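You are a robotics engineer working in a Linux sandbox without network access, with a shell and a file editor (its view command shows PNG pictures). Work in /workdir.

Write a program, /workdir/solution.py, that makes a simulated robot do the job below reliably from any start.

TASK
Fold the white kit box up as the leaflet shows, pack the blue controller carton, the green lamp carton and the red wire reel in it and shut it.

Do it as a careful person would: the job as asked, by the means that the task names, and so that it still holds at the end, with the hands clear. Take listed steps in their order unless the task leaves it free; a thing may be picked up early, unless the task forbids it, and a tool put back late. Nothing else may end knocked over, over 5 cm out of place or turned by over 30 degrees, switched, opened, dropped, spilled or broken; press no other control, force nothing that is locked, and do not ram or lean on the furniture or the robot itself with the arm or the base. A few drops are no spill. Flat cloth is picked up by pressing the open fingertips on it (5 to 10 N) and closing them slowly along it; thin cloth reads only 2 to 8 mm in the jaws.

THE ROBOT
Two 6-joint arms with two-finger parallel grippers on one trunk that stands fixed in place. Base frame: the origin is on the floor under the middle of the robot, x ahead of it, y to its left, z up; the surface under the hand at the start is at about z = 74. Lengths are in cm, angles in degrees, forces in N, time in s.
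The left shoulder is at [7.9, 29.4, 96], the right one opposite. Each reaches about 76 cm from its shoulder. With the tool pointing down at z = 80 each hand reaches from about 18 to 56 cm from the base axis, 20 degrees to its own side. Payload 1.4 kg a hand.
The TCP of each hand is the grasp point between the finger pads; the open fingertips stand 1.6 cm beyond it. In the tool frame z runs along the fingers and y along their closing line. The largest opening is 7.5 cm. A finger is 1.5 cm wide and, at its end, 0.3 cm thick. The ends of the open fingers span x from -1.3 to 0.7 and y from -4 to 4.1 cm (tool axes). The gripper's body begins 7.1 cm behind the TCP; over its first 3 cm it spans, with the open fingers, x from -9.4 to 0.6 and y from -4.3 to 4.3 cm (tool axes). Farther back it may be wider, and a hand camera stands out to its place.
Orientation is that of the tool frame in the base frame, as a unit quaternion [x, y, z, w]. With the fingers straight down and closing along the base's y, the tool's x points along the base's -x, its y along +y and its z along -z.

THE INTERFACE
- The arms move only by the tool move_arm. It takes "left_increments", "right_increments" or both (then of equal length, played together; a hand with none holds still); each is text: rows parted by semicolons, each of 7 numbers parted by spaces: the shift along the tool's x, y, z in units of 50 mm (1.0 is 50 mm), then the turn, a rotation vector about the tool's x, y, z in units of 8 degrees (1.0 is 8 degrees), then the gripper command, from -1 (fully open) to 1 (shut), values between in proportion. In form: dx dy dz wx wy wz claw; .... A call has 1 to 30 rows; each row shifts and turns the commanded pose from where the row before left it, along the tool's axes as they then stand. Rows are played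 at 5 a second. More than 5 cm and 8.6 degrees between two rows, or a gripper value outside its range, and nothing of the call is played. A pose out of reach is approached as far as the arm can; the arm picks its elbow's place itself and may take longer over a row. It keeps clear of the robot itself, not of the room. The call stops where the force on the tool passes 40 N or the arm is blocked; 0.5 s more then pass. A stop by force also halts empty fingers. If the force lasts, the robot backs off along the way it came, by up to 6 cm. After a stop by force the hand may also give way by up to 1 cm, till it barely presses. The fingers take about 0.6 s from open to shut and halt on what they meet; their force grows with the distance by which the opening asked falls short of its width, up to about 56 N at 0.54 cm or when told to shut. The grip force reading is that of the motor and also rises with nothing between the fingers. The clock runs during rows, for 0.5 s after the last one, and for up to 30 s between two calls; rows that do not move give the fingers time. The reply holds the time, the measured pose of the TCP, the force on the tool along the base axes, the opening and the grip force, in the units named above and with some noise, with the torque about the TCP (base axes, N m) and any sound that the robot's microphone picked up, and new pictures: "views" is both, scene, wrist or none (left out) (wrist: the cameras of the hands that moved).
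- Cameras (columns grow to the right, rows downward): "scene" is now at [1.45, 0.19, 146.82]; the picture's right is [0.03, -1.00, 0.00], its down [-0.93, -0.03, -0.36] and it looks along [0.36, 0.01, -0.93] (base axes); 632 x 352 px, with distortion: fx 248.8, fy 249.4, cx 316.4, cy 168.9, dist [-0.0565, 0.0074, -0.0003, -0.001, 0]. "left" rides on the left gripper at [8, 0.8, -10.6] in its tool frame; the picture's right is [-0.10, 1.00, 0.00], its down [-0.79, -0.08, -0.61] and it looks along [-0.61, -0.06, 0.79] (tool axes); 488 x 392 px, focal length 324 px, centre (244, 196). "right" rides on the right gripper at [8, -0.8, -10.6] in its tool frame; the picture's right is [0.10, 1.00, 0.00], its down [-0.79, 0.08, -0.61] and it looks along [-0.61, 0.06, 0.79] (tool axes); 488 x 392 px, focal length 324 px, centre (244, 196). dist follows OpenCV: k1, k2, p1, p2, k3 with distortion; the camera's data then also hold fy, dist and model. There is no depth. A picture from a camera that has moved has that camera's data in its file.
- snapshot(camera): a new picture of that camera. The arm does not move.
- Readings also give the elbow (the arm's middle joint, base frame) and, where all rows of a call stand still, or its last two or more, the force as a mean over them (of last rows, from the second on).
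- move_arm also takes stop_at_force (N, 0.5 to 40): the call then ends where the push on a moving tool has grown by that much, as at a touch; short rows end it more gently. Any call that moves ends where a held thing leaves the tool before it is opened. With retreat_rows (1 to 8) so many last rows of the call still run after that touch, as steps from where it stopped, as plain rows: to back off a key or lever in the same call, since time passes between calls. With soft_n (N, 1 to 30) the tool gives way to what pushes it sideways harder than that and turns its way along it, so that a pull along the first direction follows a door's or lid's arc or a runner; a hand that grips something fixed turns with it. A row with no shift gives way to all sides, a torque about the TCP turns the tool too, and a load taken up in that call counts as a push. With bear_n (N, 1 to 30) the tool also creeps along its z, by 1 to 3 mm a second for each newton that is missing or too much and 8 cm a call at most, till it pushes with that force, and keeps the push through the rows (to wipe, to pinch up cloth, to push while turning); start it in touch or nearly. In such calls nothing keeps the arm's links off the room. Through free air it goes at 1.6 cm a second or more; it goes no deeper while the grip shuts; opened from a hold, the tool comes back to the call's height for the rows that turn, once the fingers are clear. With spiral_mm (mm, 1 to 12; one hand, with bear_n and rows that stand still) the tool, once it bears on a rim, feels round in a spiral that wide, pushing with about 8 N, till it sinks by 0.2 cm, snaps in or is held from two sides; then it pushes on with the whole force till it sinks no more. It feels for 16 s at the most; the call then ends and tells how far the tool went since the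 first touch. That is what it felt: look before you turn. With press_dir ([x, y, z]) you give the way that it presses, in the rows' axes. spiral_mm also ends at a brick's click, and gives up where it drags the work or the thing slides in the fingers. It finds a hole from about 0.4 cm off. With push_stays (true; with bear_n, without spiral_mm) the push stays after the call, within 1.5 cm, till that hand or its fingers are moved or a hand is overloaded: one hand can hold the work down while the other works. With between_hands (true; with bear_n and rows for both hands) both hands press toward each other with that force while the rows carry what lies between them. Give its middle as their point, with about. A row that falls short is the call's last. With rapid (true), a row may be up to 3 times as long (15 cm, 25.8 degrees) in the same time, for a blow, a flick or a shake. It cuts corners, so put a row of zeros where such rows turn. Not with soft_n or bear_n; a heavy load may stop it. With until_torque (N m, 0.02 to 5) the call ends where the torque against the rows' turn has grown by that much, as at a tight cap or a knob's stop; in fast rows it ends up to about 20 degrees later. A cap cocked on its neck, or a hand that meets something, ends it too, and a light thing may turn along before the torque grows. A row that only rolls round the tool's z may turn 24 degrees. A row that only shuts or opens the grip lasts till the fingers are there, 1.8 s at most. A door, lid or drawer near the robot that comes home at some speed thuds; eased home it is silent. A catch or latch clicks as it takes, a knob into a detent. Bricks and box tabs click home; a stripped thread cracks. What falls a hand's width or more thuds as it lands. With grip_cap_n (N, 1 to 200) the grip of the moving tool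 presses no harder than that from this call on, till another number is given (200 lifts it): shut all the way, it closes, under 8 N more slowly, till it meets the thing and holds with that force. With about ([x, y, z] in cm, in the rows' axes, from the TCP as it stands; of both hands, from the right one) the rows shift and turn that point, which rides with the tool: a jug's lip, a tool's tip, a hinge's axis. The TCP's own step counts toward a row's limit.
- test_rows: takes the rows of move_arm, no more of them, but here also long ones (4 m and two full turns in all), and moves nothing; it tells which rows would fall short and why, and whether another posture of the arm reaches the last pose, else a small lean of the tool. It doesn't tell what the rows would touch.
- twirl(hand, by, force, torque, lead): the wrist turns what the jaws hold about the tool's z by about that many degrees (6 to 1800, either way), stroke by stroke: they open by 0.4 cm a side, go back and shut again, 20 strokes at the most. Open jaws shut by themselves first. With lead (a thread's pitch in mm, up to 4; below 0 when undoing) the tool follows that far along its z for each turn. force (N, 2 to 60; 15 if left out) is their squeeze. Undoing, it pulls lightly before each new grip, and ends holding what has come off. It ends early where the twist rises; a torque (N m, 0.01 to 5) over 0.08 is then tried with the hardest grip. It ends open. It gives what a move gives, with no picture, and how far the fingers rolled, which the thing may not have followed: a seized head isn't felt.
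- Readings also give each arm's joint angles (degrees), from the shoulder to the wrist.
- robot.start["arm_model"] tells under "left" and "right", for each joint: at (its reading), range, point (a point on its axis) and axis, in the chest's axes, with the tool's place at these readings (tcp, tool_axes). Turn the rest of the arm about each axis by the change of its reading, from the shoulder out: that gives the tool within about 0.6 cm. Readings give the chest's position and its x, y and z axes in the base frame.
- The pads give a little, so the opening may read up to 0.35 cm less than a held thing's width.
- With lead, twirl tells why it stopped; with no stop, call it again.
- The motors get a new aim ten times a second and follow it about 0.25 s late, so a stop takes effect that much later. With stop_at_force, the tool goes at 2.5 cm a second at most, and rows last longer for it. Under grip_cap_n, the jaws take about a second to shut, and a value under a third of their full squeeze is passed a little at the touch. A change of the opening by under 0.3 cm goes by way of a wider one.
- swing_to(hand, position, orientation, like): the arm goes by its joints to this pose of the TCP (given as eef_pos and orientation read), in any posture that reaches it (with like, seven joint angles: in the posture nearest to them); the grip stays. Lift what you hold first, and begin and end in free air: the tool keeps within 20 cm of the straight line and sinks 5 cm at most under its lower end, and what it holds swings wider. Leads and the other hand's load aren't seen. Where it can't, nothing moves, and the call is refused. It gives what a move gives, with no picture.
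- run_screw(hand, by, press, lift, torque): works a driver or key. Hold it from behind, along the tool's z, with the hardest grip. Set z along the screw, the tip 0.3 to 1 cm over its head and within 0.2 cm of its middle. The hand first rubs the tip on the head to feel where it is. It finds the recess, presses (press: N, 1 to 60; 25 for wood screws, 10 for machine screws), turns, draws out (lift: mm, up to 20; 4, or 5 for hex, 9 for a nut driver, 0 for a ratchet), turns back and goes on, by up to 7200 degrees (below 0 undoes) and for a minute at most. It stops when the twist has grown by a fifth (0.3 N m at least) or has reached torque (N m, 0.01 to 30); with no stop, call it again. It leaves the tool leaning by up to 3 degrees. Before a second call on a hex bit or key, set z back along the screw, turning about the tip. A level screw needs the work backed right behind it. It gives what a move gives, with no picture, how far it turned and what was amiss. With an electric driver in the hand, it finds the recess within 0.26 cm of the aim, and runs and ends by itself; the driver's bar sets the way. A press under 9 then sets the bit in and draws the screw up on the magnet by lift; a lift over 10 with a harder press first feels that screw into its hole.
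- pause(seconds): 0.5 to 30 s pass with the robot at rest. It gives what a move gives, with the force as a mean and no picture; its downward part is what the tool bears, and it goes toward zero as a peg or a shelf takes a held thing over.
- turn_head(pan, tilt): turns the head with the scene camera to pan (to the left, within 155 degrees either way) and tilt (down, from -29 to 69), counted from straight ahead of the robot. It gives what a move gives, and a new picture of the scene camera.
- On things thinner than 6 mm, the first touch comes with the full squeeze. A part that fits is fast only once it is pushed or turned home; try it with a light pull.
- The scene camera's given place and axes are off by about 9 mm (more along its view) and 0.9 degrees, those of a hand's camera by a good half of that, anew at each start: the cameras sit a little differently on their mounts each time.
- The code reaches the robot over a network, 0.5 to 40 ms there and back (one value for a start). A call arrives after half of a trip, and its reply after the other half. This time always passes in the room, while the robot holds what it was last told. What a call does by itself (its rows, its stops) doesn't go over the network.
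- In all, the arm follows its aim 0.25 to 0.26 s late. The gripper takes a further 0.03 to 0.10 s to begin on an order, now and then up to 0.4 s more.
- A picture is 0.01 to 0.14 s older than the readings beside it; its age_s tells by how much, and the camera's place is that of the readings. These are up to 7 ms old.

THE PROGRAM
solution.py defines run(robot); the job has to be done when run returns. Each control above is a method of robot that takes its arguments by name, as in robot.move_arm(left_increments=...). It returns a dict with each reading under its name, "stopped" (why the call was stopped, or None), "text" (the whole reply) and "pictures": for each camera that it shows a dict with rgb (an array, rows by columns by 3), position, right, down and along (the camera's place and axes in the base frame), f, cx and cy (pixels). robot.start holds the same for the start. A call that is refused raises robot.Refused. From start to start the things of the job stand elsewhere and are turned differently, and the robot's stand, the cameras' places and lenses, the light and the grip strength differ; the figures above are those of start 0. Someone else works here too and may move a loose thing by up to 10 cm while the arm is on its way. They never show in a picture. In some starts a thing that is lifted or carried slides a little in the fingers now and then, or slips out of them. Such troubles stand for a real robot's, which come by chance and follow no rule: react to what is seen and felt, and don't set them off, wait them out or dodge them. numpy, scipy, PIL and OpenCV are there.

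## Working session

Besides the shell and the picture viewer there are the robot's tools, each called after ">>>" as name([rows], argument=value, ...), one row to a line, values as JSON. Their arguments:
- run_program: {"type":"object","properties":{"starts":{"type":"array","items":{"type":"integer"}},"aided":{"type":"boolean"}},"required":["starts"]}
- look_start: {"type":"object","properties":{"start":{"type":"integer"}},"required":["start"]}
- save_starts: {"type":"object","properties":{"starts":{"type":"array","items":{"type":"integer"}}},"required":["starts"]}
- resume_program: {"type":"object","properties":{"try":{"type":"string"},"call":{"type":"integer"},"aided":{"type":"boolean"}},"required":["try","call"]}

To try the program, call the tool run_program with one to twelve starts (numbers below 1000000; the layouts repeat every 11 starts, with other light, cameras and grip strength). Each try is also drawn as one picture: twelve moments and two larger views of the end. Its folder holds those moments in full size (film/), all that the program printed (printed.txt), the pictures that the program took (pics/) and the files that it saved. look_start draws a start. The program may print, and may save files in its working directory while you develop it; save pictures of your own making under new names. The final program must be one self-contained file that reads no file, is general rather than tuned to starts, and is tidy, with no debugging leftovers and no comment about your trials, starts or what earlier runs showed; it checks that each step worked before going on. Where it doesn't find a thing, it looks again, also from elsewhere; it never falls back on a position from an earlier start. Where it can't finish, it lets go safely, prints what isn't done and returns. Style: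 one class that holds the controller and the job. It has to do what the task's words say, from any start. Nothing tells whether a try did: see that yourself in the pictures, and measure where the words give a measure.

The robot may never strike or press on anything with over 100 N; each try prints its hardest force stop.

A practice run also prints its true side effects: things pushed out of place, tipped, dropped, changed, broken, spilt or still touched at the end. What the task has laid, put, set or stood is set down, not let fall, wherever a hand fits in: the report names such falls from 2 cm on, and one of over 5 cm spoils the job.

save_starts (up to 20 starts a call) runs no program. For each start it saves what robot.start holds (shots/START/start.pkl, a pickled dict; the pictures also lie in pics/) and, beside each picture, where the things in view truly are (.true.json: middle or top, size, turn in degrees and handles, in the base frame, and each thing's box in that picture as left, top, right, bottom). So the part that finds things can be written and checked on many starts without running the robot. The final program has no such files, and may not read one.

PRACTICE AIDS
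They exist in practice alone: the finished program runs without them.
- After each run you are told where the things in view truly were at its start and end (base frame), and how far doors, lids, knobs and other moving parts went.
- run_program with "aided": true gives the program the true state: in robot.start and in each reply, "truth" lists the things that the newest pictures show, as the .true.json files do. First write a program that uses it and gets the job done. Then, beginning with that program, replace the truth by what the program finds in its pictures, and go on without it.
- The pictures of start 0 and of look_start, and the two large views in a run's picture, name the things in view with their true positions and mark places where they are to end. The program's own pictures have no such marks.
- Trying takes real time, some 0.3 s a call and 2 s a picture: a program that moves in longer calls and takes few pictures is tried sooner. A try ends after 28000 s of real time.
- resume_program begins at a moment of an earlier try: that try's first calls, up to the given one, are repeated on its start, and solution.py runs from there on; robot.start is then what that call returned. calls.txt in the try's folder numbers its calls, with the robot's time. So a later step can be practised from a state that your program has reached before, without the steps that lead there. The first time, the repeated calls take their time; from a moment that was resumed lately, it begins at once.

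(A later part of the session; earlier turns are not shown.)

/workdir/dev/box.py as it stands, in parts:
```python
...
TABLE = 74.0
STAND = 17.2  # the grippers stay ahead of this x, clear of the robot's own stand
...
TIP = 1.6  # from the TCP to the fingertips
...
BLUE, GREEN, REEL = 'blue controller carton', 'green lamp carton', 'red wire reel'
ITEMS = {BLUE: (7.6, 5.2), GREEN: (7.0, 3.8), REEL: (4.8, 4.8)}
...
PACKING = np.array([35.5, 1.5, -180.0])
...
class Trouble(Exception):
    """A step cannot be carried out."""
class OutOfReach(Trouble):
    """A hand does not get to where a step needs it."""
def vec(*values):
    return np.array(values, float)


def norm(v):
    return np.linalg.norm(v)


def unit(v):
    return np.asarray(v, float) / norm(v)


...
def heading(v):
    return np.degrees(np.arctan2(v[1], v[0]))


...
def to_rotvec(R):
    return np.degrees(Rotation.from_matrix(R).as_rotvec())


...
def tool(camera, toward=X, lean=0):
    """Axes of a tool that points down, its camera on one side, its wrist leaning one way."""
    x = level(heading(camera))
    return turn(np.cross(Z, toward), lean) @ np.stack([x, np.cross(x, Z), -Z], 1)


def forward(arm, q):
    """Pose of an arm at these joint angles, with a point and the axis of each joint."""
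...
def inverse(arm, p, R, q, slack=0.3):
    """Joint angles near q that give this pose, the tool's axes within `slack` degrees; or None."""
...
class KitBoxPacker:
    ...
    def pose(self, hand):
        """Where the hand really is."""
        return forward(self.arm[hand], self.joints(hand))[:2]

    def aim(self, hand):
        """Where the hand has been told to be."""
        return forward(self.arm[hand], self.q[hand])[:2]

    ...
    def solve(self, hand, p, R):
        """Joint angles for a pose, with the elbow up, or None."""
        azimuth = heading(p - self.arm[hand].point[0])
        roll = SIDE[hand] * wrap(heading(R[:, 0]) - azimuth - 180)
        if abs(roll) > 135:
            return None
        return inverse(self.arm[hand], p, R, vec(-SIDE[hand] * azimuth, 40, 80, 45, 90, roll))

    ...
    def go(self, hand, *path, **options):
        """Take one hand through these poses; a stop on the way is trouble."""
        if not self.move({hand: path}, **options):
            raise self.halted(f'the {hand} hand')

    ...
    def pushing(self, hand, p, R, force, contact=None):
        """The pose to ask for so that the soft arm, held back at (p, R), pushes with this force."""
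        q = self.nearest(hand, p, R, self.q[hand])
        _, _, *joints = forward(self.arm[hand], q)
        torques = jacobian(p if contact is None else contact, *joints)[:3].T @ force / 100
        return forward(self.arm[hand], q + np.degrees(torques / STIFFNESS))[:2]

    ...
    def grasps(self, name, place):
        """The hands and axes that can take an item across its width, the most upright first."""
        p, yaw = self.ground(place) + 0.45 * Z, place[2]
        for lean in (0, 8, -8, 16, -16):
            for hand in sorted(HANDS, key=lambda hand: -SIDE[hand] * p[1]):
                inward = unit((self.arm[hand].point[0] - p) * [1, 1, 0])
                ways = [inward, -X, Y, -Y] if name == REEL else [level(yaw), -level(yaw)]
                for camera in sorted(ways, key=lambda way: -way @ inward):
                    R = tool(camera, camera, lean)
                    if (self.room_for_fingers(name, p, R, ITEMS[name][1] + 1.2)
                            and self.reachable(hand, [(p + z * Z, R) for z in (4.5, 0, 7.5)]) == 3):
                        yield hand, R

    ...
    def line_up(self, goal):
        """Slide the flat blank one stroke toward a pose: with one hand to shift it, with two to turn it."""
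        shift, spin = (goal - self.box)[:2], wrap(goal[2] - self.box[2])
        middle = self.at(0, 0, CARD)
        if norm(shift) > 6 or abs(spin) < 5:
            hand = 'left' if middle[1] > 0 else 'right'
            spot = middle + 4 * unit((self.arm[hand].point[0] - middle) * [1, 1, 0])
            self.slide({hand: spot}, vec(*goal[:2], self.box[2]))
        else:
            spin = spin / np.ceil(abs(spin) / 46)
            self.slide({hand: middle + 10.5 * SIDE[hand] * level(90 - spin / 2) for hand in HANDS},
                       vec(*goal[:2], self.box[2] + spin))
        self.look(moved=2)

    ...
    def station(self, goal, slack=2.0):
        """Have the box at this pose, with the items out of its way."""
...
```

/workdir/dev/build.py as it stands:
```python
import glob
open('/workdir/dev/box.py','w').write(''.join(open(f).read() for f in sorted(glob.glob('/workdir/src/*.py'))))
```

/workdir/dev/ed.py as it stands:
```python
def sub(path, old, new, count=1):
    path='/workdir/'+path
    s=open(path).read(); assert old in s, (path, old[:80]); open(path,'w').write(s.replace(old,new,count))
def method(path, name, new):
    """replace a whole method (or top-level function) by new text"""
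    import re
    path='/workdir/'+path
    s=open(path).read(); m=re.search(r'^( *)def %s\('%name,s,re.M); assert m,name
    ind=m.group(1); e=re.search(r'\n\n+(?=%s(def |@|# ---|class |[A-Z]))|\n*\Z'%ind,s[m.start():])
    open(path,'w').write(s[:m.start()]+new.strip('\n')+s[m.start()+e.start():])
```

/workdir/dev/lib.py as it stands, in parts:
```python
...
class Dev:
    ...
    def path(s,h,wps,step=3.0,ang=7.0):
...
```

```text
truly, at the start (base frame, cm): white kit box middle [49.0, -3.1, 74.1], turned -178.0 degrees; blue controller carton middle [34.0, 22.0, 74.9], turned 58.0 degrees; white kit box inside top [49.0, -3.2, 74.3], turned -178.0 degrees; green lamp carton middle [30.5, -11.0, 74.9], turned 61.0 degrees; red wire reel middle [38.3, -33.2, 74.9], turned 127.0 degrees; white kit box right front ear middle [37.6, 5.9, 74.1], turned to -0.0 degrees (shut 90.0, open 0.0); white kit box right lid wing middle [39.4, -21.6, 74.1], turned to 0.0 degrees (shut 90.0, open 0.0); white kit box right side middle [37.8, -3.4, 74.1], turned to -0.0 degrees (shut 90.0, open 0.0); white kit box right back ear middle [38.1, -12.6, 74.1], turned to 0.0 degrees (shut 90.0, open 0.0); white kit box inner wall middle [48.6, 11.9, 74.1], turned to -0.0 degrees (shut 90.0, open 0.0); white kit box wall top middle [48.7, 9.0, 74.1], turned to -0.0 degrees (shut 90.0, open 0.0); white kit box front wall middle [48.8, 6.1, 74.1], turned to -0.0 degrees (shut 90.0, open 0.0); white kit box lid middle [49.5, -21.0, 74.1], turned to -0.0 degrees (shut 90.0, open 0.0); white kit box lid flap middle [49.7, -29.2, 74.1], turned to 0.0 degrees (shut 90.0, open 0.0); white kit box back wall middle [49.3, -12.3, 74.1], turned to -0.0 degrees (shut 90.0, open 0.0); white kit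 box left front ear middle [60.0, 6.5, 74.1], turned to -0.0 degrees (shut 90.0, open 0.0)
truly, at the end (base frame, cm): white kit box middle [36.7, 2.2, 74.1], turned -179.0 degrees; blue controller carton middle [40.4, 1.8, 75.2], turned -89.0 degrees; white kit box inside top [36.7, 2.1, 74.3], turned -179.0 degrees; green lamp carton middle [33.6, 4.5, 75.2], turned 1.0 degrees; red wire reel middle [33.4, -0.7, 75.2], turned -107.0 degrees; white kit box wall top middle [36.5, 8.6, 79.3], turned to 83.9 degrees (shut 90.0, open 0.0); white kit box front wall middle [36.5, 8.9, 76.7], turned to 89.5 degrees (shut 90.0, open 0.0); white kit box inner wall middle [36.5, 8.2, 76.8], turned to 95.2 degrees (shut 90.0, open 0.0); white kit box lid flap middle [36.6, 7.8, 76.8], turned to 85.9 degrees (shut 90.0, open 0.0); white kit box right back ear middle [31.0, -4.2, 76.7], turned to 89.5 degrees (shut 90.0, open 0.0); white kit box back wall middle [36.8, -4.5, 76.7], turned to 87.6 degrees (shut 90.0, open 0.0); white kit box lid middle [36.7, 1.5, 79.1], turned to 93.9 degrees (shut 90.0, open 0.0); white kit box left back ear middle [42.6, -4.0, 76.7], turned to 89.4 degrees (shut 90.0, open 0.0); white kit box right side middle [28.0, 2.1, 76.7], turned to 89.7 degrees (shut 90.0, open 0.0); white kit box right lid wing middle [28.5, 1.6, 77.2], turned to 91.3 degrees (shut 90.0, open 0.0); white kit box left lid wing middle [44.7, 1.9, 77.2], turned to 94.5 degrees (shut 90.0, open 0.0)
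truly, parts that move: white kit box right front ear turns from 90 (shut) to 0 (open) degrees: -0 at the start, -57.6 to 159.1 on the way, 89.6 at the end; white kit box right lid wing turns from 90 (shut) to 0 (open) degrees: 0 at the start, 0 to 160.5 on the way, 91.3 at the end; white kit box right side turns from 90 (shut) to 0 (open) degrees: -0 at the start, -0 to 154.6 on the way, 89.7 at the end; white kit box right back ear turns from 90 (shut) to 0 (open) degrees: 0 at the start, -57.6 to 159.4 on the way, 89.5 at the end; white kit box inner wall turns from 90 (shut) to 0 (open) degrees: -0 at the start, -0 to 109.1 on the way, 95.2 at the end; white kit box wall top turns from 90 (shut) to 0 (open) degrees: -0 at the start, -0.5 to 86.2 on the way, 83.9 at the end; white kit box front wall turns from 90 (shut) to 0 (open) degrees: -0 at the start, -1 to 91.1 on the way, 89.5 at the end; white kit box lid turns from 90 (shut) to 0 (open) degrees: -0 at the start, -3.9 to 93.9 on the way, 93.9 at the end
The kit box is folded, packed and shut.

start 129: the program ran to its end; ended at 1564 s after 998 calls; force stops 0; side effects: none; picture: runs/096_start129/film.png
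truly, at the start (base frame, cm): white kit box middle [45.1, 12.5, 74.1], turned -46.0 degrees; blue controller carton middle [22.5, 1.0, 74.9], turned -106.0 degrees; white kit box inside top [45.2, 12.6, 74.3], turned -46.0 degrees; green lamp carton middle [50.6, -18.0, 74.9], turned 44.0 degrees; red wire reel middle [32.2, -11.6, 74.9], turned -117.0 degrees; white kit box left front ear middle [30.7, 14.2, 74.1], turned to -0.0 degrees (shut 90.0, open 0.0); white kit box wall top middle [36.3, 4.1, 74.1], turned to -0.0 degrees (shut 90.0, open 0.0); white kit box front wall middle [38.4, 6.1, 74.1], turned to -0.0 degrees (shut 90.0, open 0.0); white kit box inner wall middle [34.3, 2.2, 74.1], turned to -0.0 degrees (shut 90.0, open 0.0); white kit box left side middle [37.3, 20.6, 74.1], turned to -0.0 degrees (shut 90.0, open 0.0); white kit box right front ear middle [46.1, -2.0, 74.1], turned to -0.0 degrees (shut 90.0, open 0.0); white kit box left back ear middle [44.0, 27.0, 74.1], turned to 0.0 degrees (shut 90.0, open 0.0); white kit box back wall middle [51.8, 18.9, 74.1], turned to -0.0 degrees (shut 90.0, open 0.0); white kit box right side middle [52.8, 4.4, 74.1], turned to -0.0 degrees (shut 90.0, open 0.0); white kit box right back ear middle [59.5, 10.8, 74.1], turned to 0.0 degrees (shut 90.0, open 0.0); white kit box left lid wing middle [51.3, 32.4, 74.1], turned to 0.0 degrees (shut 90.0, open 0.0)
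truly, at the end (base frame, cm): white kit box middle [36.3, 2.4, 74.1], turned -179.0 degrees; blue controller carton middle [39.8, 2.3, 75.2], turned -89.0 degrees; white kit box inside top [36.3, 2.2, 74.3], turned -179.0 degrees; green lamp carton middle [33.3, 4.7, 75.2], turned 2.0 degrees; red wire reel middle [32.8, -0.6, 75.2], turned -48.0 degrees; white kit box wall top middle [36.2, 8.8, 79.3], turned to 84.3 degrees (shut 90.0, open 0.0); white kit box front wall middle [36.2, 9.1, 76.7], turned to 89.5 degrees (shut 90.0, open 0.0); white kit box inner wall middle [36.2, 8.4, 76.8], turned to 94.9 degrees (shut 90.0, open 0.0); white kit box lid flap middle [36.2, 7.9, 76.5], turned to 84.4 degrees (shut 90.0, open 0.0); white kit box back wall middle [36.5, -4.4, 76.7], turned to 87.7 degrees (shut 90.0, open 0.0); white kit box right back ear middle [30.7, -4.1, 76.7], turned to 89.5 degrees (shut 90.0, open 0.0); white kit box lid middle [36.3, 1.7, 78.9], turned to 95.3 degrees (shut 90.0, open 0.0); white kit box left back ear middle [42.2, -3.8, 76.7], turned to 89.5 degrees (shut 90.0, open 0.0); white kit box right side middle [27.7, 2.2, 76.7], turned to 89.9 degrees (shut 90.0, open 0.0); white kit box right lid wing middle [28.2, 1.7, 77.0], turned to 92.1 degrees (shut 90.0, open 0.0); white kit box left side middle [45.0, 2.6, 76.7], turned to 90.2 degrees (shut 90.0, open 0.0)
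truly, parts that move: white kit box left front ear turns from 90 (shut) to 0 (open) degrees: -0 at the start, -64.2 to 158.8 on the way, 89.6 at the end; white kit box wall top turns from 90 (shut) to 0 (open) degrees: -0 at the start, -0.1 to 98.1 on the way, 84.3 at the end; white kit box front wall turns from 90 (shut) to 0 (open) degrees: -0 at the start, -0.3 to 90.6 on the way, 89.5 at the end; white kit box inner wall turns from 90 (shut) to 0 (open) degrees: -0 at the start, -0 to 100.6 on the way, 94.9 at the end; white kit box left side turns from 90 (shut) to 0 (open) degrees: -0 at the start, -0 to 156.6 on the way, 90.2 at the end; white kit box right front ear turns from 90 (shut) to 0 (open) degrees: -0 at the start, -55.1 to 158.6 on the way, 89.6 at the end; white kit box left back ear turns from 90 (shut) to 0 (open) degrees: 0 at the start, -64.2 to 153.8 on the way, 89.5 at the end; white kit box back wall turns from 90 (shut) to 0 (open) degrees: -0 at the start, -0.6 to 90.5 on the way, 87.7 at the end
The kit box is folded, packed and shut.

start 130: the program ran to its end; ended at 1449 s after 917 calls; force stops 2, the hardest at 40 N; side effects: none; picture: runs/096_start130/film.png
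truly, at the start (base frame, cm): white kit box middle [52.8, -9.4, 74.1], turned -26.0 degrees; blue controller carton middle [35.3, 11.2, 74.9], turned 138.0 degrees; white kit box inside top [52.9, -9.2, 74.3], turned -26.0 degrees; green lamp carton middle [34.2, 0.1, 74.9], turned 168.0 degrees; red wire reel middle [30.2, -31.0, 74.9], turned 76.0 degrees; white kit box left front ear middle [38.6, -12.7, 74.1], turned to -0.0 degrees (shut 90.0, open 0.0); white kit box inner wall middle [46.1, -22.8, 74.1], turned to -0.0 degrees (shut 90.0, open 0.0); white kit box wall top middle [47.4, -20.2, 74.1], turned to -0.0 degrees (shut 90.0, open 0.0); white kit box front wall middle [48.7, -17.6, 74.1], turned to -0.0 degrees (shut 90.0, open 0.0); white kit box left side middle [42.7, -4.4, 74.1], turned to -0.0 degrees (shut 90.0, open 0.0); white kit box left back ear middle [46.8, 3.8, 74.1], turned to 0.0 degrees (shut 90.0, open 0.0); white kit box right front ear middle [58.7, -22.6, 74.1], turned to -0.0 degrees (shut 90.0, open 0.0); white kit box left lid wing middle [51.8, 11.5, 74.1], turned to 0.0 degrees (shut 90.0, open 0.0); white kit box right side middle [62.8, -14.3, 74.1], turned to -0.0 degrees (shut 90.0, open 0.0); white kit box back wall middle [56.9, -1.1, 74.1], turned to -0.0 degrees (shut 90.0, open 0.0); white kit box lid middle [60.8, 6.7, 74.1], turned to -0.0 degrees (shut 90.0, open 0.0)
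truly, at the end (base frame, cm): white kit box middle [37.3, 1.8, 74.1], turned -178.0 degrees; blue controller carton middle [41.1, 1.5, 75.2], turned 92.0 degrees; white kit box inside top [37.3, 1.7, 74.3], turned -178.0 degrees; green lamp carton middle [34.2, 4.1, 75.2], turned -178.0 degrees; red wire reel middle [34.1, -1.1, 75.2], turned -172.0 degrees; white kit box wall top middle [37.0, 8.2, 79.3], turned to 85.0 degrees (shut 90.0, open 0.0); white kit box front wall middle [37.0, 8.5, 76.7], turned to 89.5 degrees (shut 90.0, open 0.0); white kit box inner wall middle [37.0, 7.8, 76.8], turned to 94.1 degrees (shut 90.0, open 0.0); white kit box lid flap middle [37.1, 7.3, 76.6], turned to 84.8 degrees (shut 90.0, open 0.0); white kit box right back ear middle [31.7, -4.7, 76.7], turned to 89.5 degrees (shut 90.0, open 0.0); white kit box back wall middle [37.5, -4.9, 76.7], turned to 87.7 degrees (shut 90.0, open 0.0); white kit box lid middle [37.3, 1.1, 79.0], turned to 94.9 degrees (shut 90.0, open 0.0); white kit box left back ear middle [43.3, -4.3, 76.7], turned to 89.5 degrees (shut 90.0, open 0.0); white kit box right side middle [28.6, 1.5, 76.7], turned to 89.7 degrees (shut 90.0, open 0.0); white kit box left side middle [45.9, 2.2, 76.7], turned to 89.9 degrees (shut 90.0, open 0.0); white kit box left lid wing middle [45.4, 1.6, 77.1], turned to 91.7 degrees (shut 90.0, open 0.0)
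truly, parts that move: white kit box left front ear turns from 90 (shut) to 0 (open) degrees: -0 at the start, -34.4 to 156.2 on the way, 89.6 at the end; white kit box inner wall turns from 90 (shut) to 0 (open) degrees: -0 at the start, -0 to 109.6 on the way, 94.1 at the end; white kit box wall top turns from 90 (shut) to 0 (open) degrees: -0 at the start, -0.4 to 96.4 on the way, 85 at the end; white kit box front wall turns from 90 (shut) to 0 (open) degrees: -0 at the start, -1.1 to 91.1 on the way, 89.5 at the end; white kit box left side turns from 90 (shut) to 0 (open) degrees: -0 at the start, -0 to 148.5 on the way, 89.9 at the end; white kit box left back ear turns from 90 (shut) to 0 (open) degrees: 0 at the start, -34.4 to 156.8 on the way, 89.5 at the end; white kit box right front ear turns from 90 (shut) to 0 (open) degrees: -0 at the start, -43.9 to 159.1 on the way, 89.6 at the end; white kit box left lid wing turns from 90 (shut) to 0 (open) degrees: 0 at the start, 0 to 161.1 on the way, 91.7 at the end
The kit box is folded, packed and shut.

start 131: the program ran to its end; ended at 1491 s after 971 calls; force stops 4, the hardest at 40 N; side effects: none; picture: runs/096_start131/film.png
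truly, at the start (base frame, cm): white kit box middle [41.7, -10.6, 74.1], turned -49.0 degrees; blue controller carton middle [23.9, 26.0, 74.9], turned -136.0 degrees; white kit box inside top [41.8, -10.5, 74.3], turned -49.0 degrees; green lamp carton middle [31.6, -44.0, 74.9], turned -171.0 degrees; red wire reel middle [43.5, -38.0, 74.9], turned -107.0 degrees; white kit box left side middle [34.4, -2.1, 74.1], turned to -0.0 degrees (shut 90.0, open 0.0); white kit box left front ear middle [27.4, -8.1, 74.1], turned to -0.0 degrees (shut 90.0, open 0.0); white kit box inner wall middle [30.3, -20.4, 74.1], turned to -0.0 degrees (shut 90.0, open 0.0); white kit box wall top middle [32.5, -18.5, 74.1], turned to -0.0 degrees (shut 90.0, open 0.0); white kit box left back ear middle [41.4, 3.8, 74.1], turned to 0.0 degrees (shut 90.0, open 0.0); white kit box right front ear middle [41.9, -25.2, 74.1], turned to -0.0 degrees (shut 90.0, open 0.0); white kit box front wall middle [34.6, -16.6, 74.1], turned to -0.0 degrees (shut 90.0, open 0.0); white kit box back wall middle [48.7, -4.6, 74.1], turned to -0.0 degrees (shut 90.0, open 0.0); white kit box left lid wing middle [49.0, 8.9, 74.1], turned to 0.0 degrees (shut 90.0, open 0.0); white kit box right side middle [49.0, -19.2, 74.1], turned to -0.0 degrees (shut 90.0, open 0.0); white kit box lid middle [55.3, 1.0, 74.1], turned to -0.0 degrees (shut 90.0, open 0.0)
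truly, at the end (base frame, cm): white kit box middle [35.9, 1.9, 74.1], turned -179.0 degrees; blue controller carton middle [39.8, 1.3, 75.2], turned 92.0 degrees; white kit box inside top [35.9, 1.7, 74.3], turned -179.0 degrees; green lamp carton middle [32.5, 4.1, 75.2], turned -178.0 degrees; red wire reel middle [32.2, -0.8, 75.2], turned -5.0 degrees; white kit box wall top middle [35.7, 8.3, 79.3], turned to 85.9 degrees (shut 90.0, open 0.0); white kit box front wall middle [35.7, 8.6, 76.7], turned to 89.4 degrees (shut 90.0, open 0.0); white kit box inner wall middle [35.7, 7.9, 76.8], turned to 93.2 degrees (shut 90.0, open 0.0); white kit box lid flap middle [35.7, 7.4, 76.5], turned to 84.5 degrees (shut 90.0, open 0.0); white kit box back wall middle [36.0, -4.9, 76.7], turned to 87.7 degrees (shut 90.0, open 0.0); white kit box right back ear middle [30.2, -4.6, 76.7], turned to 89.6 degrees (shut 90.0, open 0.0); white kit box left back ear middle [41.8, -4.3, 76.7], turned to 89.5 degrees (shut 90.0, open 0.0); white kit box lid middle [35.9, 1.2, 78.9], turned to 95.2 degrees (shut 90.0, open 0.0); white kit box right side middle [27.2, 1.7, 76.7], turned to 89.7 degrees (shut 90.0, open 0.0); white kit box right lid wing middle [27.8, 1.2, 77.0], turned to 93.0 degrees (shut 90.0, open 0.0); white kit box left side middle [44.5, 2.1, 76.7], turned to 89.9 degrees (shut 90.0, open 0.0)
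truly, parts that move: white kit box left side turns from 90 (shut) to 0 (open) degrees: -0 at the start, -0 to 152 on the way, 89.9 at the end; white kit box left front ear turns from 90 (shut) to 0 (open) degrees: -0 at the start, -48.3 to 155 on the way, 89.6 at the end; white kit box inner wall turns from 90 (shut) to 0 (open) degrees: -0 at the start, -0 to 109.1 on the way, 93.2 at the end; white kit box wall top turns from 90 (shut) to 0 (open) degrees: -0 at the start, -0.7 to 93.5 on the way, 85.9 at the end; white kit box left back ear turns from 90 (shut) to 0 (open) degrees: 0 at the start, -48.2 to 157.2 on the way, 89.5 at the end; white kit box right front ear turns from 90 (shut) to 0 (open) degrees: -0 at the start, -45.6 to 159.6 on the way, 89.6 at the end; white kit box front wall turns from 90 (shut) to 0 (open) degrees: -0 at the start, -2.3 to 90.7 on the way, 89.4 at the end; white kit box back wall turns from 90 (shut) to 0 (open) degrees: -0 at the start, -4.5 to 90.5 on the way, 87.7 at the end
The kit box is folded, packed and shut.
```

```bash
cd /workdir; cat src/c_vision.py
```

```text
    # ---------------------------------------------------------------- pictures

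    def view(self, name):
        """A new picture, with the camera at its calibrated place and the robot masked out."""
        if name != 'scene':
            self.call('pause', seconds=0.5)
        view = camera_of(self.call('snapshot', camera=name)['pictures'][name])
        view.name, view.given = name, (view.p, view.R)
        view.q = None if name == 'scene' else self.joints(name)
        view.p, view.R = self.camera_pose(view, self.arm, self.head)
        view.mask = self.robot_mask(view)
        if name not in self.colours:
            self.colours[name] = self.learn_colours(view)
        self.colour(view, *self.colours[name])
        return view

    @staticmethod
    def colour(view, wood, card):
        blueness = view.rgb[..., 2] - wood[2] / wood[0] * view.rgb[..., 0]
        darkness = 0.5 * np.maximum(0.8 * wood[0] - view.rgb[..., 0], 0)
        view.card = gaussian_filter([blueness, blueness + darkness], (0, 0.6, 0.6))
        view.balanced = view.rgb / card

    def camera_pose(self, view, arms, head):
        p, R = view.given
        if view.name == 'scene':
            return p + head[:3], from_rotvec(head[3:]) @ R
        nominal, arm = self.nominal[view.name], arms[view.name]
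        (read, read_axes), (true, true_axes) = forward(nominal, view.q)[:2], forward(arm, view.q)[:2]
        axes = R @ nominal.eye_axes.T
        tip = true + (p - axes @ nominal.eye - read)
        axes = true_axes @ read_axes.T @ axes
        return tip + axes @ arm.eye, axes @ arm.eye_axes

    def robot_mask(self, view):
        mask = np.zeros(view.rgb.shape[:2], np.uint8)
        for hand in HANDS:
            tip, R, joints, _ = forward(self.arm[hand], self.joints(hand))
            own, half = view.name == hand, self.width(hand) / 2
            margin = 0.35 if hand in self.tips else 1.0
            margin += 0 if own else 0.4
            solids = [[(x, y, z) for x in (1, -9.6) for y in (-6.5, 6.5) for z in (-8.3, -13)]]
            sections = ((margin, -0.5, 0.25), (-4, -4.2, 1.0), (-8.7, -9.4, 2.6))
            for way in (1, -1):
                solids += [[(x, way * (half + y), z) for z, fin, thick in pair
                            for x in (0.6 + margin, fin - margin) for y in (-margin, thick + margin)]
                           for pair in (sections[:2], sections[1:])]
            solids = [tip + np.array(solid) @ R.T for solid in solids]
            if not own:
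                ball = np.vstack([np.eye(3), -np.eye(3)])
                wrist = tip - 16 * R[:, 2]
                for a, b, radius in ((wrist, tip + R @ self.arm[hand].eye, 3.2),
                                     (wrist, joints[4], 6.5), (joints[4], joints[3], 7),
                                     (joints[3], joints[2], 8), (joints[2], joints[1], 8)):
                    solids.append(np.vstack([a + radius * ball, b + radius * ball]))
            for solid in solids:
                if ((solid - view.p) @ view.R[:, 2] > 3).any():
                    outline = cv2.convexHull(project(view, solid).astype(np.int32))
                    cv2.fillConvexPoly(mask, outline, 1)
        return mask

    @staticmethod
    def learn_colours(view):
        """The colours that this camera gives to the wood and to the white card."""
        table = grid(28, 62, -35, 35, TABLE, 0.4)
        colours = resample(view, view.rgb, table)[resample(view, view.mask, table, 1) == 0]
        colours = colours[colours[:, 0] > 40]
        if len(colours) < 200:
            raise Trouble(f'the {view.name} camera does not see the table')
        ratio = colours[:, 2] / colours[:, 0]
        split = np.mean(np.percentile(ratio, [5, 92]))
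        return np.median(colours[ratio < split], 0), np.median(colours[ratio >= split], 0)

    def cardness(self, view, points):
        """From -1 for wood to 1 for card at these points, and 0 where the view cannot tell."""
        wood, card = self.colours[view.name]
        colours = resample(view, view.balanced, points)
        ratio, low = colours[..., 2] / (colours[..., 0] + 1e-3), wood[2] / wood[0] * card[0] / card[2]
        score = np.clip(2 * (ratio - low) / (1 - low) - 1, -1, 1)
        seen = (resample(view, view.mask, points, 1) == 0) & (colours[..., 0] > 0.15)
        return (score * seen * np.where(score > 0, np.minimum(colours[..., 0] / 0.6, 1), 1)).astype(np.float32)

    # ---------------------------------------------------------------- the box

    def search_box(self, view, turns, bend):
        """Score and pose of the best match of the box's silhouette, turned by any of these angles."""
        step, reach = 0.5, 32
        x, y, yaw = self.box
        around = grid(x - reach, x + reach + 0.1, y - reach, y + reach + 0.1, TABLE, step)
        depth, _ = cast(panel_frames(self.box, bend), view.p, around.reshape(-1, 3) - view.p)
        shape = (depth < 2).reshape(around.shape[:2]).astype(np.float32)
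        template = 2.5 * shape - 1.5 * cv2.dilate(shape, np.ones((11, 11)))
        seen = self.cardness(view, grid(15 - reach, 70 + reach, -40 - reach, 40 + reach, TABLE, step))
        matches = []
        for angle in turns:
            spin = cv2.getRotationMatrix2D((reach / step, reach / step), float(angle), 1)
            scores = cv2.matchTemplate(seen, cv2.warpAffine(template, spin, shape.shape), cv2.TM_CCORR)
            _, score, _, (column, row) = cv2.minMaxLoc(scores)
            matches.append((score, 15 + row * step, -40 + column * step, wrap(yaw + angle)))
        return max(matches)[0], vec(*max(matches)[1:])

    @staticmethod
    def fit(views, box, bend, spread, reach):
        """Fit the box's edges to the views.

        The unknowns are the box's x, y and yaw, the bends, and a shift and a turn of each camera.
        `spread` is how far each may stray, `reach` how far off an edge is first looked for.
        """
        first = 3 + len(CREASES)
        prior = np.r_[box, [bend[name] for name in CREASES], np.zeros(6 * len(views))]
        state, free = prior.copy(), np.flatnonzero(spread)
        pull = np.diag(spread[free] ** -2.0)

        def unpack(x):
            cameras = [nudged(view, change) for view, change in zip(views, x[first:].reshape(-1, 6))]
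            return panel_frames(x[:3], dict(zip(CREASES, x[3:first]))), cameras

        def misses(x):
            frames, cameras = unpack(x)
            return np.concatenate([((project(camera, edge_points(frames, which)) - target) * normals).sum(1)
                                   for camera, (which, target, normals, *_) in zip(cameras, matches)])

        for span in np.r_[np.geomspace(reach, 0.2, int(3 + 2 * np.sqrt(reach))), 0.2]:
            frames, cameras = unpack(state)
            matches = []
            for camera in cameras:
                which, pixels, normals, kind = visible_edges(frames, camera, np.arange(len(EDGE_POINT)))
                window = max(2, span * camera.lens[0, 0] / norm(camera.p - frames[1][0]))
                shift, clear = find_edges(camera, pixels, normals, kind, window)
                matches.append((which, pixels + shift[:, None] * normals, normals, clear,
                                np.full(len(which), window)))
            which, _, _, clear, window = (np.concatenate(part) for part in zip(*matches))
            miss = misses(state)
            J = np.stack([misses(state + 0.01 * np.eye(len(state))[k]) - miss for k in free], 1) / 0.01
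            for share in (0.6, 0.4, 0.25, 0.18):
                scale = np.maximum(share * window, 0.7)
                weight = clear / (1 + (miss / scale) ** 2) ** 2 / (2 * scale) ** 2
                knowledge = J.T @ (J * weight[:, None])
                change = -np.linalg.solve(knowledge + pull,
                                          J.T @ (weight * miss) + pull @ (state - prior)[free])
                state[free] += change
                miss = miss + J @ change
        good = (clear > 0.25) & (abs(miss) < 1.5)
        return SimpleNamespace(
            box=state[:3], bend=dict(zip(CREASES, state[3:first])), cameras=unpack(state)[1],
            knowledge=knowledge, good=good, panel=EDGE_PANEL[which],
            share=good.sum() / (len(good) + 10))

    def sight_blank(self, view, slack):
        """Locate a camera against the flat blank, for the calibration; None if that fails."""
        spread = np.r_[np.zeros(3 + len(CREASES)), np.repeat([slack, 2 * slack], 3)]
        for reach in (2 * slack, slack, 3 * slack):
            fit = self.fit([view], self.box, self.bend, spread, reach)
            if fit.share > 0.7 and fit.good.sum() > 100:
                camera, R = fit.cameras[0], turn(Z, self.box[2])
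                noise = np.linalg.inv(fit.knowledge + 1e-3 * np.eye(6)) + np.diag(np.repeat([0.05, 0.15], 3) ** 2)
                return SimpleNamespace(
                    name=view.name, given=view.given, q=view.q, p=(camera.p - self.at(0, 0, 0)) @ R,
                    R=R.T @ camera.R, weight=np.linalg.cholesky(np.linalg.inv(noise)).T)
        return None

    def find_tips(self, hand, views):
        """The directions, in the hand camera's axes, in which it sees its two open fingertips."""
        brightest = cv2.GaussianBlur(np.max([view.rgb.mean(2) for view in views], 0), (0, 0), 0.7)
        camera = placed(views[0], self.nominal[hand].eye, self.nominal[hand].eye_axes)
        found = []
        for way in (1, -1):
            tip = vec(0.48, way * 3.98, 0)
            left, top = project(camera, tip).astype(int) - 45
            window = brightest[top:top + 100, left:left + 90]
            dark, light = np.percentile(window, [2, 60])
            _, labels = cv2.connectedComponents((window < (dark + light) / 2).astype(np.uint8))
            rows, columns = np.nonzero(np.isin(labels, labels[-1]) & (labels > 0))
            if light > 2.2 * dark and len(rows) and rows.min() > 0:
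                pixel = left + columns[rows <= rows.min() + 2].mean(), top + rows.min()
                found.append((tip, rays(camera, [pixel])[0] @ camera.R))
        return found

    def calibrate(self):
        """Work out the errors of the arms and cameras from pictures of the flat blank."""
        stations = ((0, 6, 15, 0, 0), (-6, 9, 8, 0, 35), (5, 5, 10, -70, 0), (-4, 0, 9, 30, -10),
                    (3, 8, 11, -125, 5), (2, -3, 8, 0, 22), (-8, 4, 12, -35, 12))
        before = self.look(moved=2).box
        sightings = [self.sight_blank(self.view('scene'), 1.0)]
        for hand in HANDS:
            side, shoulder = SIDE[hand], self.arm[hand].point[0] * [1, 1, 0] + TABLE * Z
            middle = self.at(0, 3, 0) - shoulder
            middle = shoulder + middle * min(1, 44 / norm(middle))
            views = []
            for x, y, z, roll, lean in stations:
                goal = middle + (x, side * y, z), tool(level(180 + side * roll), side * Y, lean), OPEN
                if self.reachable(hand, [goal]) and goal[0][0] < self.leaflet - 14:
                    self.travel({hand: goal}, height=8)
                    views.append(self.view(hand))
            self.retire(hand)
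            found = [self.sight_blank(view, 0.8 if self.sightings else 1.8) for view in views]
            if sum(sighting is not None for sighting in found) < 3:
                raise Trouble(f'the {hand} camera does not make out the blank')
            sightings += found
            self.tips[hand] = self.find_tips(hand, views)
        change = self.look(moved=1).box - before
        if norm(change[:2]) > 0.5 or abs(wrap(change[2])) > 1.5:
            raise Trouble('the blank has moved')
        self.sightings.append((before, [sighting for sighting in sightings if sighting]))
        self.adjust()

    def adjust(self):
        """Choose the errors, and the places of the blank, that fit all sightings best."""
        spread = np.r_[ARM_ERRORS, ARM_ERRORS, HEAD_ERRORS, [5, 5, 8] * len(self.sightings)]

        def unpack(x):
            x = x * spread
            arms = {hand: with_errors(self.nominal[hand], errors)
                    for hand, errors in zip(HANDS, x[:36].reshape(2, 18))}
            boxes = [box + change for (box, _), change in zip(self.sightings, x[42:].reshape(-1, 3))]
            return arms, x[36:42], boxes

        def misses(x):
            arms, head, boxes = unpack(x)
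            parts = [x]
            for box, (_, sightings) in zip(boxes, self.sightings):
                origin, axes = vec(*box[:2], TABLE), turn(Z, box[2])
                for seen in sightings:
                    p, R = self.camera_pose(seen, arms, head)
                    miss = np.r_[p - origin - axes @ seen.p, to_rotvec(R @ (axes @ seen.R).T)]
                    parts.append(seen.weight @ miss)
            for hand, arm in arms.items():
                for tip, direction in self.tips[hand]:
                    local = (tip - arm.eye) @ arm.eye_axes
                    parts.append((local - local[2] * direction)[:2] / 0.04)
            return np.concatenate(parts)

        best = least_squares(misses, np.zeros(len(spread)), loss='soft_l1', f_scale=2.5, max_nfev=25).x
        self.arm, self.head, boxes = unpack(best)
        self.box = boxes[-1]

    def at(self, x, y, z):
        """A point of the box frame in the base frame."""
        return vec(*self.box[:2], TABLE) + self.way(vec(x, y, z))

    def way(self, direction):
        return turn(Z, self.box[2]) @ direction

    def best_bend(self, views, name):
        """That angle of a crease for which the views show the most edges on and around its panels."""
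        moving = {name}
        for panel, (parent, *_) in PANELS.items():
            if parent in moving:
                moving.add(panel)
        own = np.isin(EDGE_PANEL, [NAMES.index(panel) for panel in moving])
        points = edge_points(panel_frames(self.box, {**self.bend, name: 45}), np.arange(len(EDGE_POINT)))
        which = np.flatnonzero(own | (np.linalg.norm(points - points[own].mean(0), axis=1) < 9))

        def evidence(angle):
            frames = panel_frames(self.box, {**self.bend, name: angle})
            total = 2 * np.exp(-0.5 * ((angle - self.bend[name]) / 8) ** 2)
            for view in views:
                _, *edges = visible_edges(frames, view, which)
                window = max(1.5, 0.35 * view.lens[0, 0] / norm(view.p - frames[1][0]))
                shift, clear = find_edges(view, *edges, window)
                total += (clear * np.exp(-0.5 * (shift / window) ** 2) - 0.15).sum()
            return total

        return max(np.arange(*self.working[name], 3.0), key=evidence)

    def look(self, *cameras, moved=0.5):
        """Find the box anew, and the bends of the creases being worked on.

        `moved` is how far the box is likely to have gone.
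        """
        views = [self.view(name) for name in (*cameras, 'scene')]

        def refit(loose, moved):
            bends = [6 if name in loose else 2 * (self.bend[name] != 0) for name in CREASES]
            spread = np.r_[moved, moved, 4 * moved, bends]
            for view in views:
                spread = np.r_[spread, np.repeat([0.03, 0.02] if view.name == 'scene' else [0.1, 0.25], 3)]
            return self.fit(views, self.box, self.bend, spread, 1.5 * moved + 0.3)

        fit = refit((), moved)
        if fit.share < 0.55:
            _, self.box = self.search_box(views[-1], range(-45, 46, 3), self.bend)
            fit = max(fit, refit((), 1.0), key=lambda result: result.share)
        self.box = fit.box
        if self.working:
            for name in list(self.working) * min(2, len(self.working)):
                self.bend[name] = self.best_bend(fit.cameras, name)
            fit = refit(self.working, 0.3)
        if fit.share < 0.4:
            raise Trouble('the box is not to be seen as expected')
        self.box = fit.box
        self.bend = {name: angle * (abs(angle) > 3) for name, angle in fit.bend.items()}
        return fit

    # ---------------------------------------------------------------- the room and the items

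    def survey(self):
        """Find the blank, the table's front edge and the leaflet."""
        self.travel({hand: (vec(30, 38 * SIDE[hand], TABLE + 19), tool(-X), OPEN) for hand in HANDS},
                    height=19)
        for tilt in (60, 54, 66):
            self.call('turn_head', pan=0, tilt=tilt)
            view = self.view('scene')
            self.box = vec(40, 0, 0)
            _, self.box = self.search_box(view, range(0, 360, 4), self.bend)
            spread = np.r_[2, 2, 5, np.zeros(len(CREASES)), HEAD_ERRORS]
            fit = self.fit([view], self.box, self.bend, spread, 1.5)
            if fit.share > 0.6:
                break
        else:
            raise Trouble('the flat blank is not to be seen')
        self.box = fit.box
        view = fit.cameras[0]
        table = grid(8, 95, -25, 25, TABLE, 0.5)
        depth, _ = cast(panel_frames(self.box, self.bend), view.p, table.reshape(-1, 3) - view.p)
        bare = cv2.erode((depth > 2).reshape(table.shape[:2]).astype(np.uint8), np.ones((5, 5))) > 0
        seen, red = self.cardness(view, table), resample(view, view.rgb, table)[..., 0]
        wood = (seen < -0.3) & (red > 0.6 * self.colours['scene'][0][0])
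        self.table_edge = table[np.argmax(wood.sum(1) > 0.5 * bare.sum(1)), 0, 0]
        upright = cv2.erode(((seen > -0.2) & bare).astype(np.uint8), np.ones((15, 7)), anchor=(3, 0))
        beyond = table[upright.any(1) & (table[:, 0, 0] > self.table_edge + 35), 0, 0]
        self.leaflet = beyond.min() if len(beyond) else 80

    @staticmethod
    def coloured(view, name, shaded=False):
        """The pixels that have a carton's colour, in the light or also in deep shade."""
        blur, floor = (1.3, 0.006) if shaded else (0.6, 0.02)
        r, g, b = np.moveaxis(cv2.GaussianBlur(view.balanced, (0, 0), blur), -1, 0)
        if name == BLUE:
            return np.uint8((b > 1.25 * r + 1.5 * floor) & (b > 1.15 * g))
        return np.uint8((g > 1.12 * r + floor) & (g > 1.12 * b))

    def find_carton(self, view, name, height, shaded=False):
        """Centre and heading of a carton whose bottom is this high, from its coloured outline."""
        blobs = cv2.morphologyEx(self.coloured(view, name, shaded), cv2.MORPH_CLOSE, np.ones((5, 5)))
        length, width = ITEMS[name]
        corners = np.array([(x * length / 2, y * width / 2, z * ITEM_HEIGHT)
                            for x in (1, -1) for y in (1, -1) for z in (0, 1)])
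        compass = np.array([level(angle)[:2] for angle in range(0, 360, 10)]).T
        top, found = TABLE + height + ITEM_HEIGHT, []
        for contour in cv2.findContours(blobs, cv2.RETR_EXTERNAL, cv2.CHAIN_APPROX_SIMPLE)[0]:
            outline = on_plane(view, cv2.convexHull(contour), top)[:, :2].astype(np.float32)
            x, y = outline.mean(0)
            if not (0.5 < cv2.contourArea(outline) / (length * width) < 2.2 and 12 < x < 75 and abs(y) < 55):
                continue
            extent = (outline @ compass).max(0)

            def misses(pose):
                ends = vec(*pose[:2], TABLE + height) + corners @ turn(Z, pose[2]).T - view.p
                shadow = view.p + ends * (top - view.p[2]) / ends[:, 2:]
                return np.r_[(shadow[:, :2] @ compass).max(0) - extent - pose[3], pose[3]]

            found += [least_squares(misses, (x, y, yaw, 0.1), loss='cauchy', f_scale=0.15)
                      for yaw in (0, 45, 90, 135)]
        found = [fit for fit in found if np.median(abs(fit.fun)) < 0.3 and abs(fit.x[3] - 0.2) < 0.6]
        if found:
            return min(found, key=lambda fit: fit.cost).x[:3]
        return None if shaded else self.find_carton(view, name, height, shaded=True)

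    def find_reel(self, view, height):
        """Centre of the reel whose bottom is this high: a white label in a dark rim or, face down, a dark disc."""
        step = 0.12
        table = grid(12, 70, -55, 58, TABLE + height + ITEM_HEIGHT, step)
        seen = resample(view, view.mask | self.coloured(view, GREEN), table, 1) == 0
        seen &= (table - view.p) @ view.R[:, 2] > 5
        red, green, blue = np.moveaxis(resample(view, view.balanced, table), -1, 0)
        offsets = np.mgrid[-24:25, -24:25] * step
        radius, bearing = np.linalg.norm(offsets, axis=0), np.arctan2(*offsets) / (2 * np.pi) % 1

        def sectors(image, inner, outer, count=1):
            """For each point, the means of the image over the sectors of a ring around it."""
            zones = [(inner < radius) & (radius < outer) & (bearing * count // 1 == k) for k in range(count)]
            return np.array([cv2.filter2D(np.float32(image), -1, zone / zone.sum()) for zone in zones])

        def face_up():
            label = sectors(np.sqrt(np.minimum(red, blue)), 0.6, 1.55, 6)
            steps = np.sort(label - sectors(0.3 * np.sqrt(red) + 0.7 * np.sqrt(blue), 1.95, 2.3, 6), 0)
            return (steps[0] + steps[1] + steps.mean(0)) / 3 / (label.mean(0) + 0.1)

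        def face_down():
            light = np.log(0.03 + np.maximum(green, blue) + 4 * np.maximum(0, red - 1.4 * green))
            disc = np.maximum(sectors(light, -1, 1.9), sectors(light, 1.9, 2.3, 8))
            return np.sort(sectors(light, 2.5, 2.8, 8) - disc, 0)[:4].clip(-1, 1).mean(0)

        for likeness, least in ((face_up, 0.23), (face_down, 0.2)):
            score = likeness() * (sectors(seen, -1, 2.3)[0] > 0.93)
            if score.max() > least:
                return vec(*table.reshape(-1, 3)[score.argmax(), :2], 0)
        return None

    def find_item(self, view, name, height=0.0):
        return self.find_reel(view, height) if name == REEL else self.find_carton(view, name, height)
```

```bash
cd /workdir; python3 - <<'E'
import sys; sys.path.insert(0,'dev')
from ed import *
method('src/b_motion.py','route','''    def inward(self, hand, p):
        """The horizontal way from a point to a hand's shoulder."""
        return unit((self.arm[hand].point[0] - p) * [1, 1, 0])

    def route(self, hand, p, R, opening, height):
        """Plan the way up to this height above the table, across by the joints, and down.

        At the end of its reach, the hand goes up or comes down aslant.
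        """
        def above(point, x=0):
            return vec(max(x, point[0]), point[1], max(TABLE + height, point[2]))

        start, axes = self.aim(hand)
        for way_up in ([(above(start), axes), (above(start, STAND + 11), axes)],
                       [(above(start, STAND + 11), tool(axes[:, 0]))],
                       [(above(start + 4 * self.inward(hand, start)), axes)]):
            with suppress(OutOfReach):
                plan = self.plan(hand, way_up)
                break
        else:
            raise OutOfReach(f'the {hand} hand cannot rise from {start.round(1)}')
        for aslant in (0, 1, 2, 4):
            top = above(p + aslant * self.inward(hand, p))
            first, last = plan[-1][0], self.solve(hand, above(top, STAND + 11), R)
            if last is not None:
                break
        else:
            raise OutOfReach(f'the {hand} hand cannot reach {above(p).round(1)}')
        poses = [forward(self.arm[hand], q)[:2] for q in np.linspace(first, last, 13)]
        pace = max(max(norm(b[0] - a[0]) / 4, norm(to_rotvec(a[1].T @ b[1])) / 7.5)
                   for a, b in zip(poses, poses[1:]))
        for q in np.linspace(first, last, int(12 * pace) + 2)[1:]:
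            tip, axes = forward(self.arm[hand], q)[:2]
            lifted = inverse(self.arm[hand], above(tip), axes, q)
            plan.append((q if lifted is None else lifted, opening))
        return plan + self.plan(hand, [(top, R), (p, R)], after=plan[-1])
''')
sub('src/d_items.py',"inward = unit((self.arm[hand].point[0] - p) * [1, 1, 0])","inward = self.inward(hand, p)")
sub('src/d_items.py',"""            spot = middle + 4 * unit((self.arm[hand].point[0] - middle) * [1, 1, 0])
""","""            inward = self.inward(hand, middle)
            spot = middle + np.clip(inward @ (self.arm[hand].point[0] - middle) - 45, 4, 12) * inward
""")
E
python3 dev/build.py; nproc; ls runs/096_start124 | head; tail -5 runs/096_start124/calls.txt | cut -c1-200; ls dev
cat > dev/fuzz.py <<'E'
"""kinematic dry runs of the item handling over many places and calibrations"""
import sys,glob,pickle,time,traceback,collections
sys.path.insert(0,'/workdir/dev')
from box import *
from multiprocessing import Pool
class Dry(KitBoxPacker):
    def play(s,plans,wait=0,holding=False,**o):
        for h,plan in plans.items():
            last=s.q[h]
            for q,j in plan:
                a,b=forward(s.nominal[h],last)[:2],forward(s.nominal[h],q)[:2]
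                d=norm(b[0]-TIP*b[1][:,2]-a[0]+TIP*a[1][:,2]); w=norm(to_rotvec(a[1].T@b[1]))
                if d>5 or w>8.6: raise Trouble('row too long %.1f %.1f'%(d,w))
                if abs(q[2])<8: s.notes.add('straight elbow')
                last=q
            s.q[h],s.jaws[h]=plan[-1]; s.sent[h]=forward(s.nominal[h],s.q[h])[:2]
        return True
    def joints(s,h): return s.q[h]
    def reading(s,h): return s.sent[h]
    def anchor(s,h): pass
    def width(s,h): return max(s.jaws[h],ITEMS[s.cur][1]-0.1) if s.jaws[h]==0 else s.jaws[h]
    def force(s,h): return np.zeros(3)
    def press(s,hand,p,R,force,contact=None):
        s.go(hand,(p,R),step=0.7); s.go(hand,s.pushing(hand,p,R,-force*Z,contact),step=.5); s.pressed=p; return force
    def view(s,name): return SimpleNamespace(name=name,mask=np.zeros((10,10),np.uint8),p=np.zeros(3),R=np.eye(3),dist=np.zeros(5),lens=np.eye(3))
    def look(s,*a,**k): return SimpleNamespace(box=s.box)
    def find_item(s,view,name,height=0):
        if height>1: return vec(*s.pose(view.name)[0][:2],0)
        return s.true[name]+(s.err if view.name=='scene' else 0)
    def draw_in(s,name):
        s.notes.add('draw_in'); s.drawing=True; super().draw_in(name)
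    def retire(s,*hands):
        if getattr(s,'drawing',False):
            s.drawing=False; s.true[s.cur][:2]+=(s.pose(hands[0])[0]-s.pressed)[:2]
        super().retire(*hands)
    def release(s,hand,p,R):
        R0=s.carrying[2]; super().release(hand,p,R); s.true[s.cur]=vec(*p[:2],s.true[s.cur][2]+heading(R[:,0])-heading(R0[:,0]))
def load(f):
    s=Dry.__new__(Dry); s.__dict__.update(pickle.load(open(f,'rb'))); s.shift=np.zeros(3); s.notes=set(); s.adrift=set(); return s
def one(a):
    mode,f,seed=a; r=np.random.default_rng(seed); s=load(f)
    name=s.cur=list(ITEMS)[r.integers(3)]
    s.err=vec(*r.normal(0,0.4,2),r.normal(0,2)*(name!=REEL))
    if mode=='park':
        s.box=vec(42,0,-90); s.bend={k:0. for k in s.bend}
        place=vec(r.uniform(20,64),r.uniform(-34,34),r.uniform(-90,90)*(name!=REEL))
        s.box[1]=-20*np.sign(place[1])
    elif mode=='pack':
        s.box=PACKING+vec(*r.uniform(-1,1,2),r.uniform(-2,2)); s.reel_end=None
        place=vec(r.uniform(20,60),r.uniform(28,52)*r.choice([1,-1]),r.uniform(-90,90)*(name!=REEL))
        if place[1]<0: place[1]=min(place[1],-31)
        s.reel_end=-np.sign(place[1]) if name==REEL else r.choice([1,-1])
    else:
        s.bend={k:0. for k in s.bend}; place=s.box=vec(r.uniform(28,64),r.uniform(-22,22),r.uniform(-200,0))
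    s.true={name:place.copy()}; s.items={name:place+s.err}; s.loose={name} if mode!='slide' else set()
    try:
        if mode=='slide': s.items={}; s.station(vec(36,0,-90))
        else: (s.park if mode=='park' else s.pack)(name)
    except Trouble as e:
        return f[14:26],name[:4],place.round(1),str(e)[:60],[x.name for x in traceback.extract_tb(e.__traceback__)][1:],s.notes
    return (f[14:26],name[:4],place.round(1),'',[],s.notes)
if __name__=='__main__':
    mode,n=sys.argv[1],int(sys.argv[2]); off=int(sys.argv[3]) if len(sys.argv)>3 else 0
    fs=[]
    for d in sorted(glob.glob('/workdir/runs/094_*')+glob.glob('/workdir/runs/089_*')):
        c=sorted(glob.glob(d+'/ck*.pkl'))
        if len(c)>9: fs.append(c[8] if mode=='pack' else c[0])
    with Pool(2) as p: res=p.map(one,[(mode,fs[k%len(fs)],k+off) for k in range(n)],chunksize=4)
    bad=[r for r in res if r[3]]
    print(len(bad),'of',n,collections.Counter(x for r in res for x in r[5]))
    for r in sorted(bad,key=lambda r:r[2][0])[:40]: print(*r)
E
export OMP_NUM_THREADS=1 OPENBLAS_NUM_THREADS=1; time timeout 280 python3 dev/fuzz.py park 300
```

```text
2
calls.txt
film
film.png
pics
printed.txt
solution.py
80 133.3 s snapshot
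81 133.8 s snapshot
82 134.3 s snapshot
83 134.8 s snapshot
84 135.3 s snapshot
__pycache__
box.py
box_070.py
box_074.py
box_075.py
box_077.py
box_084.py
box_088.py
box_089.py
box_091.py
box_094.py
box_096.py
build.py
cal1.py
cal2.py
cal3.py
cal4.py
cal5.py
dry.py
earreach.py
ed.py
fr.py
fr2.py
harness.py
itv.py
lat.py
lg.py
lib.py
lk.py
mech.py
mont.py
offline.py
offs.py
ov.py
reel.py
reel2.py
reel3.py
sheet.py
sum.sh
t1.py
t2.py
top.py
vis.py
wrapper.py
1 of 300 Counter({'draw_in': 40})
094_start110 gree [ 59.3  -1.5 -63.9] the green lamp carton is out of reach ['park', 'pick', 'draw_in', 'draw_in'] {'draw_in'}
real	0m53.605s
user	1m44.948s
sys	0m0.431s
```

```bash
cd /workdir; export OMP_NUM_THREADS=1 OPENBLAS_NUM_THREADS=1; time timeout 200 python3 dev/fuzz.py pack 400; time timeout 200 python3 dev/fuzz.py slide 200; timeout 170 python3 dev/fuzz.py park 700 1000
```

```text
1 of 400 Counter({'draw_in': 46})
089_start95/ blue [ 23.5  46.2 -88.4] the left hand cannot reach [39.4  1.2 82.2] ['pack', 'release', 'release', 'go', 'move', 'plan', 'nearest'] set()
0 of 200 Counter()
4 of 700 Counter({'draw_in': 129, 'straight elbow': 1})
094_start117 gree [ 61.2  -5.  -69.8] the green lamp carton is out of reach ['park', 'pick', 'draw_in', 'draw_in'] {'draw_in'}
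094_start115 gree [62.1  1.4 66.8] the green lamp carton is out of reach ['park', 'pick', 'draw_in', 'draw_in'] {'draw_in'}
089_start91/ gree [63.5  3.9 28.3] the green lamp carton is out of reach ['park', 'pick', 'draw_in', 'draw_in'] {'draw_in'}
089_start86/ gree [ 63.5   3.8 -63.3] the green lamp carton is out of reach ['park', 'pick', 'draw_in', 'draw_in'] {'draw_in'}
real	0m27.946s
user	0m54.629s
sys	0m0.124s

real	0m27.490s
user	0m53.221s
sys	0m0.096s
```

```bash
cd /workdir; export OMP_NUM_THREADS=1 OPENBLAS_NUM_THREADS=1; cat > tmp/f1.py <<'E'
import sys; sys.path.insert(0,'/workdir/dev')
from fuzz import *
import fuzz
np.set_printoptions(precision=1,suppress=True)
fs=[]
for d in sorted(glob.glob('/workdir/runs/094_*')+glob.glob('/workdir/runs/089_*')):
    c=sorted(glob.glob(d+'/ck*.pkl'))
    if len(c)>9: fs.append(c[8])
orig=Dry.nearest
def nearest(s,hand,p,R,q):
    try: return orig(s,hand,p,R,q)
    except Trouble:
        print(hand,p,R.round(2).tolist(),q,s.arm[hand].low,s.arm[hand].high); raise
Dry.nearest=nearest
for k in range(400):
    if 'start95' in fs[k%len(fs)]:
        r=one(('pack',fs[k%len(fs)],k))
        if r[3]: print(r)
E
python3 tmp/f1.py
```

```text
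left [39.4  1.2 82.2] [[-0.01, 1.0, -0.0], [0.96, 0.02, 0.28], [0.28, -0.0, -0.96]] [ 49.7  70.4  33.7  85.8 101.2 -39.1] [-147.  -87.    3.  -87.    3. -117.] [172. 117. 174.  87. 177. 117.]
('089_start95/', 'blue', array([ 23.5,  46.2, -88.4]), 'the left hand cannot reach [39.4  1.2 82.2]', ['pack', 'release', 'release', 'go', 'move', 'plan', 'nearest', 'nearest'], set())
```

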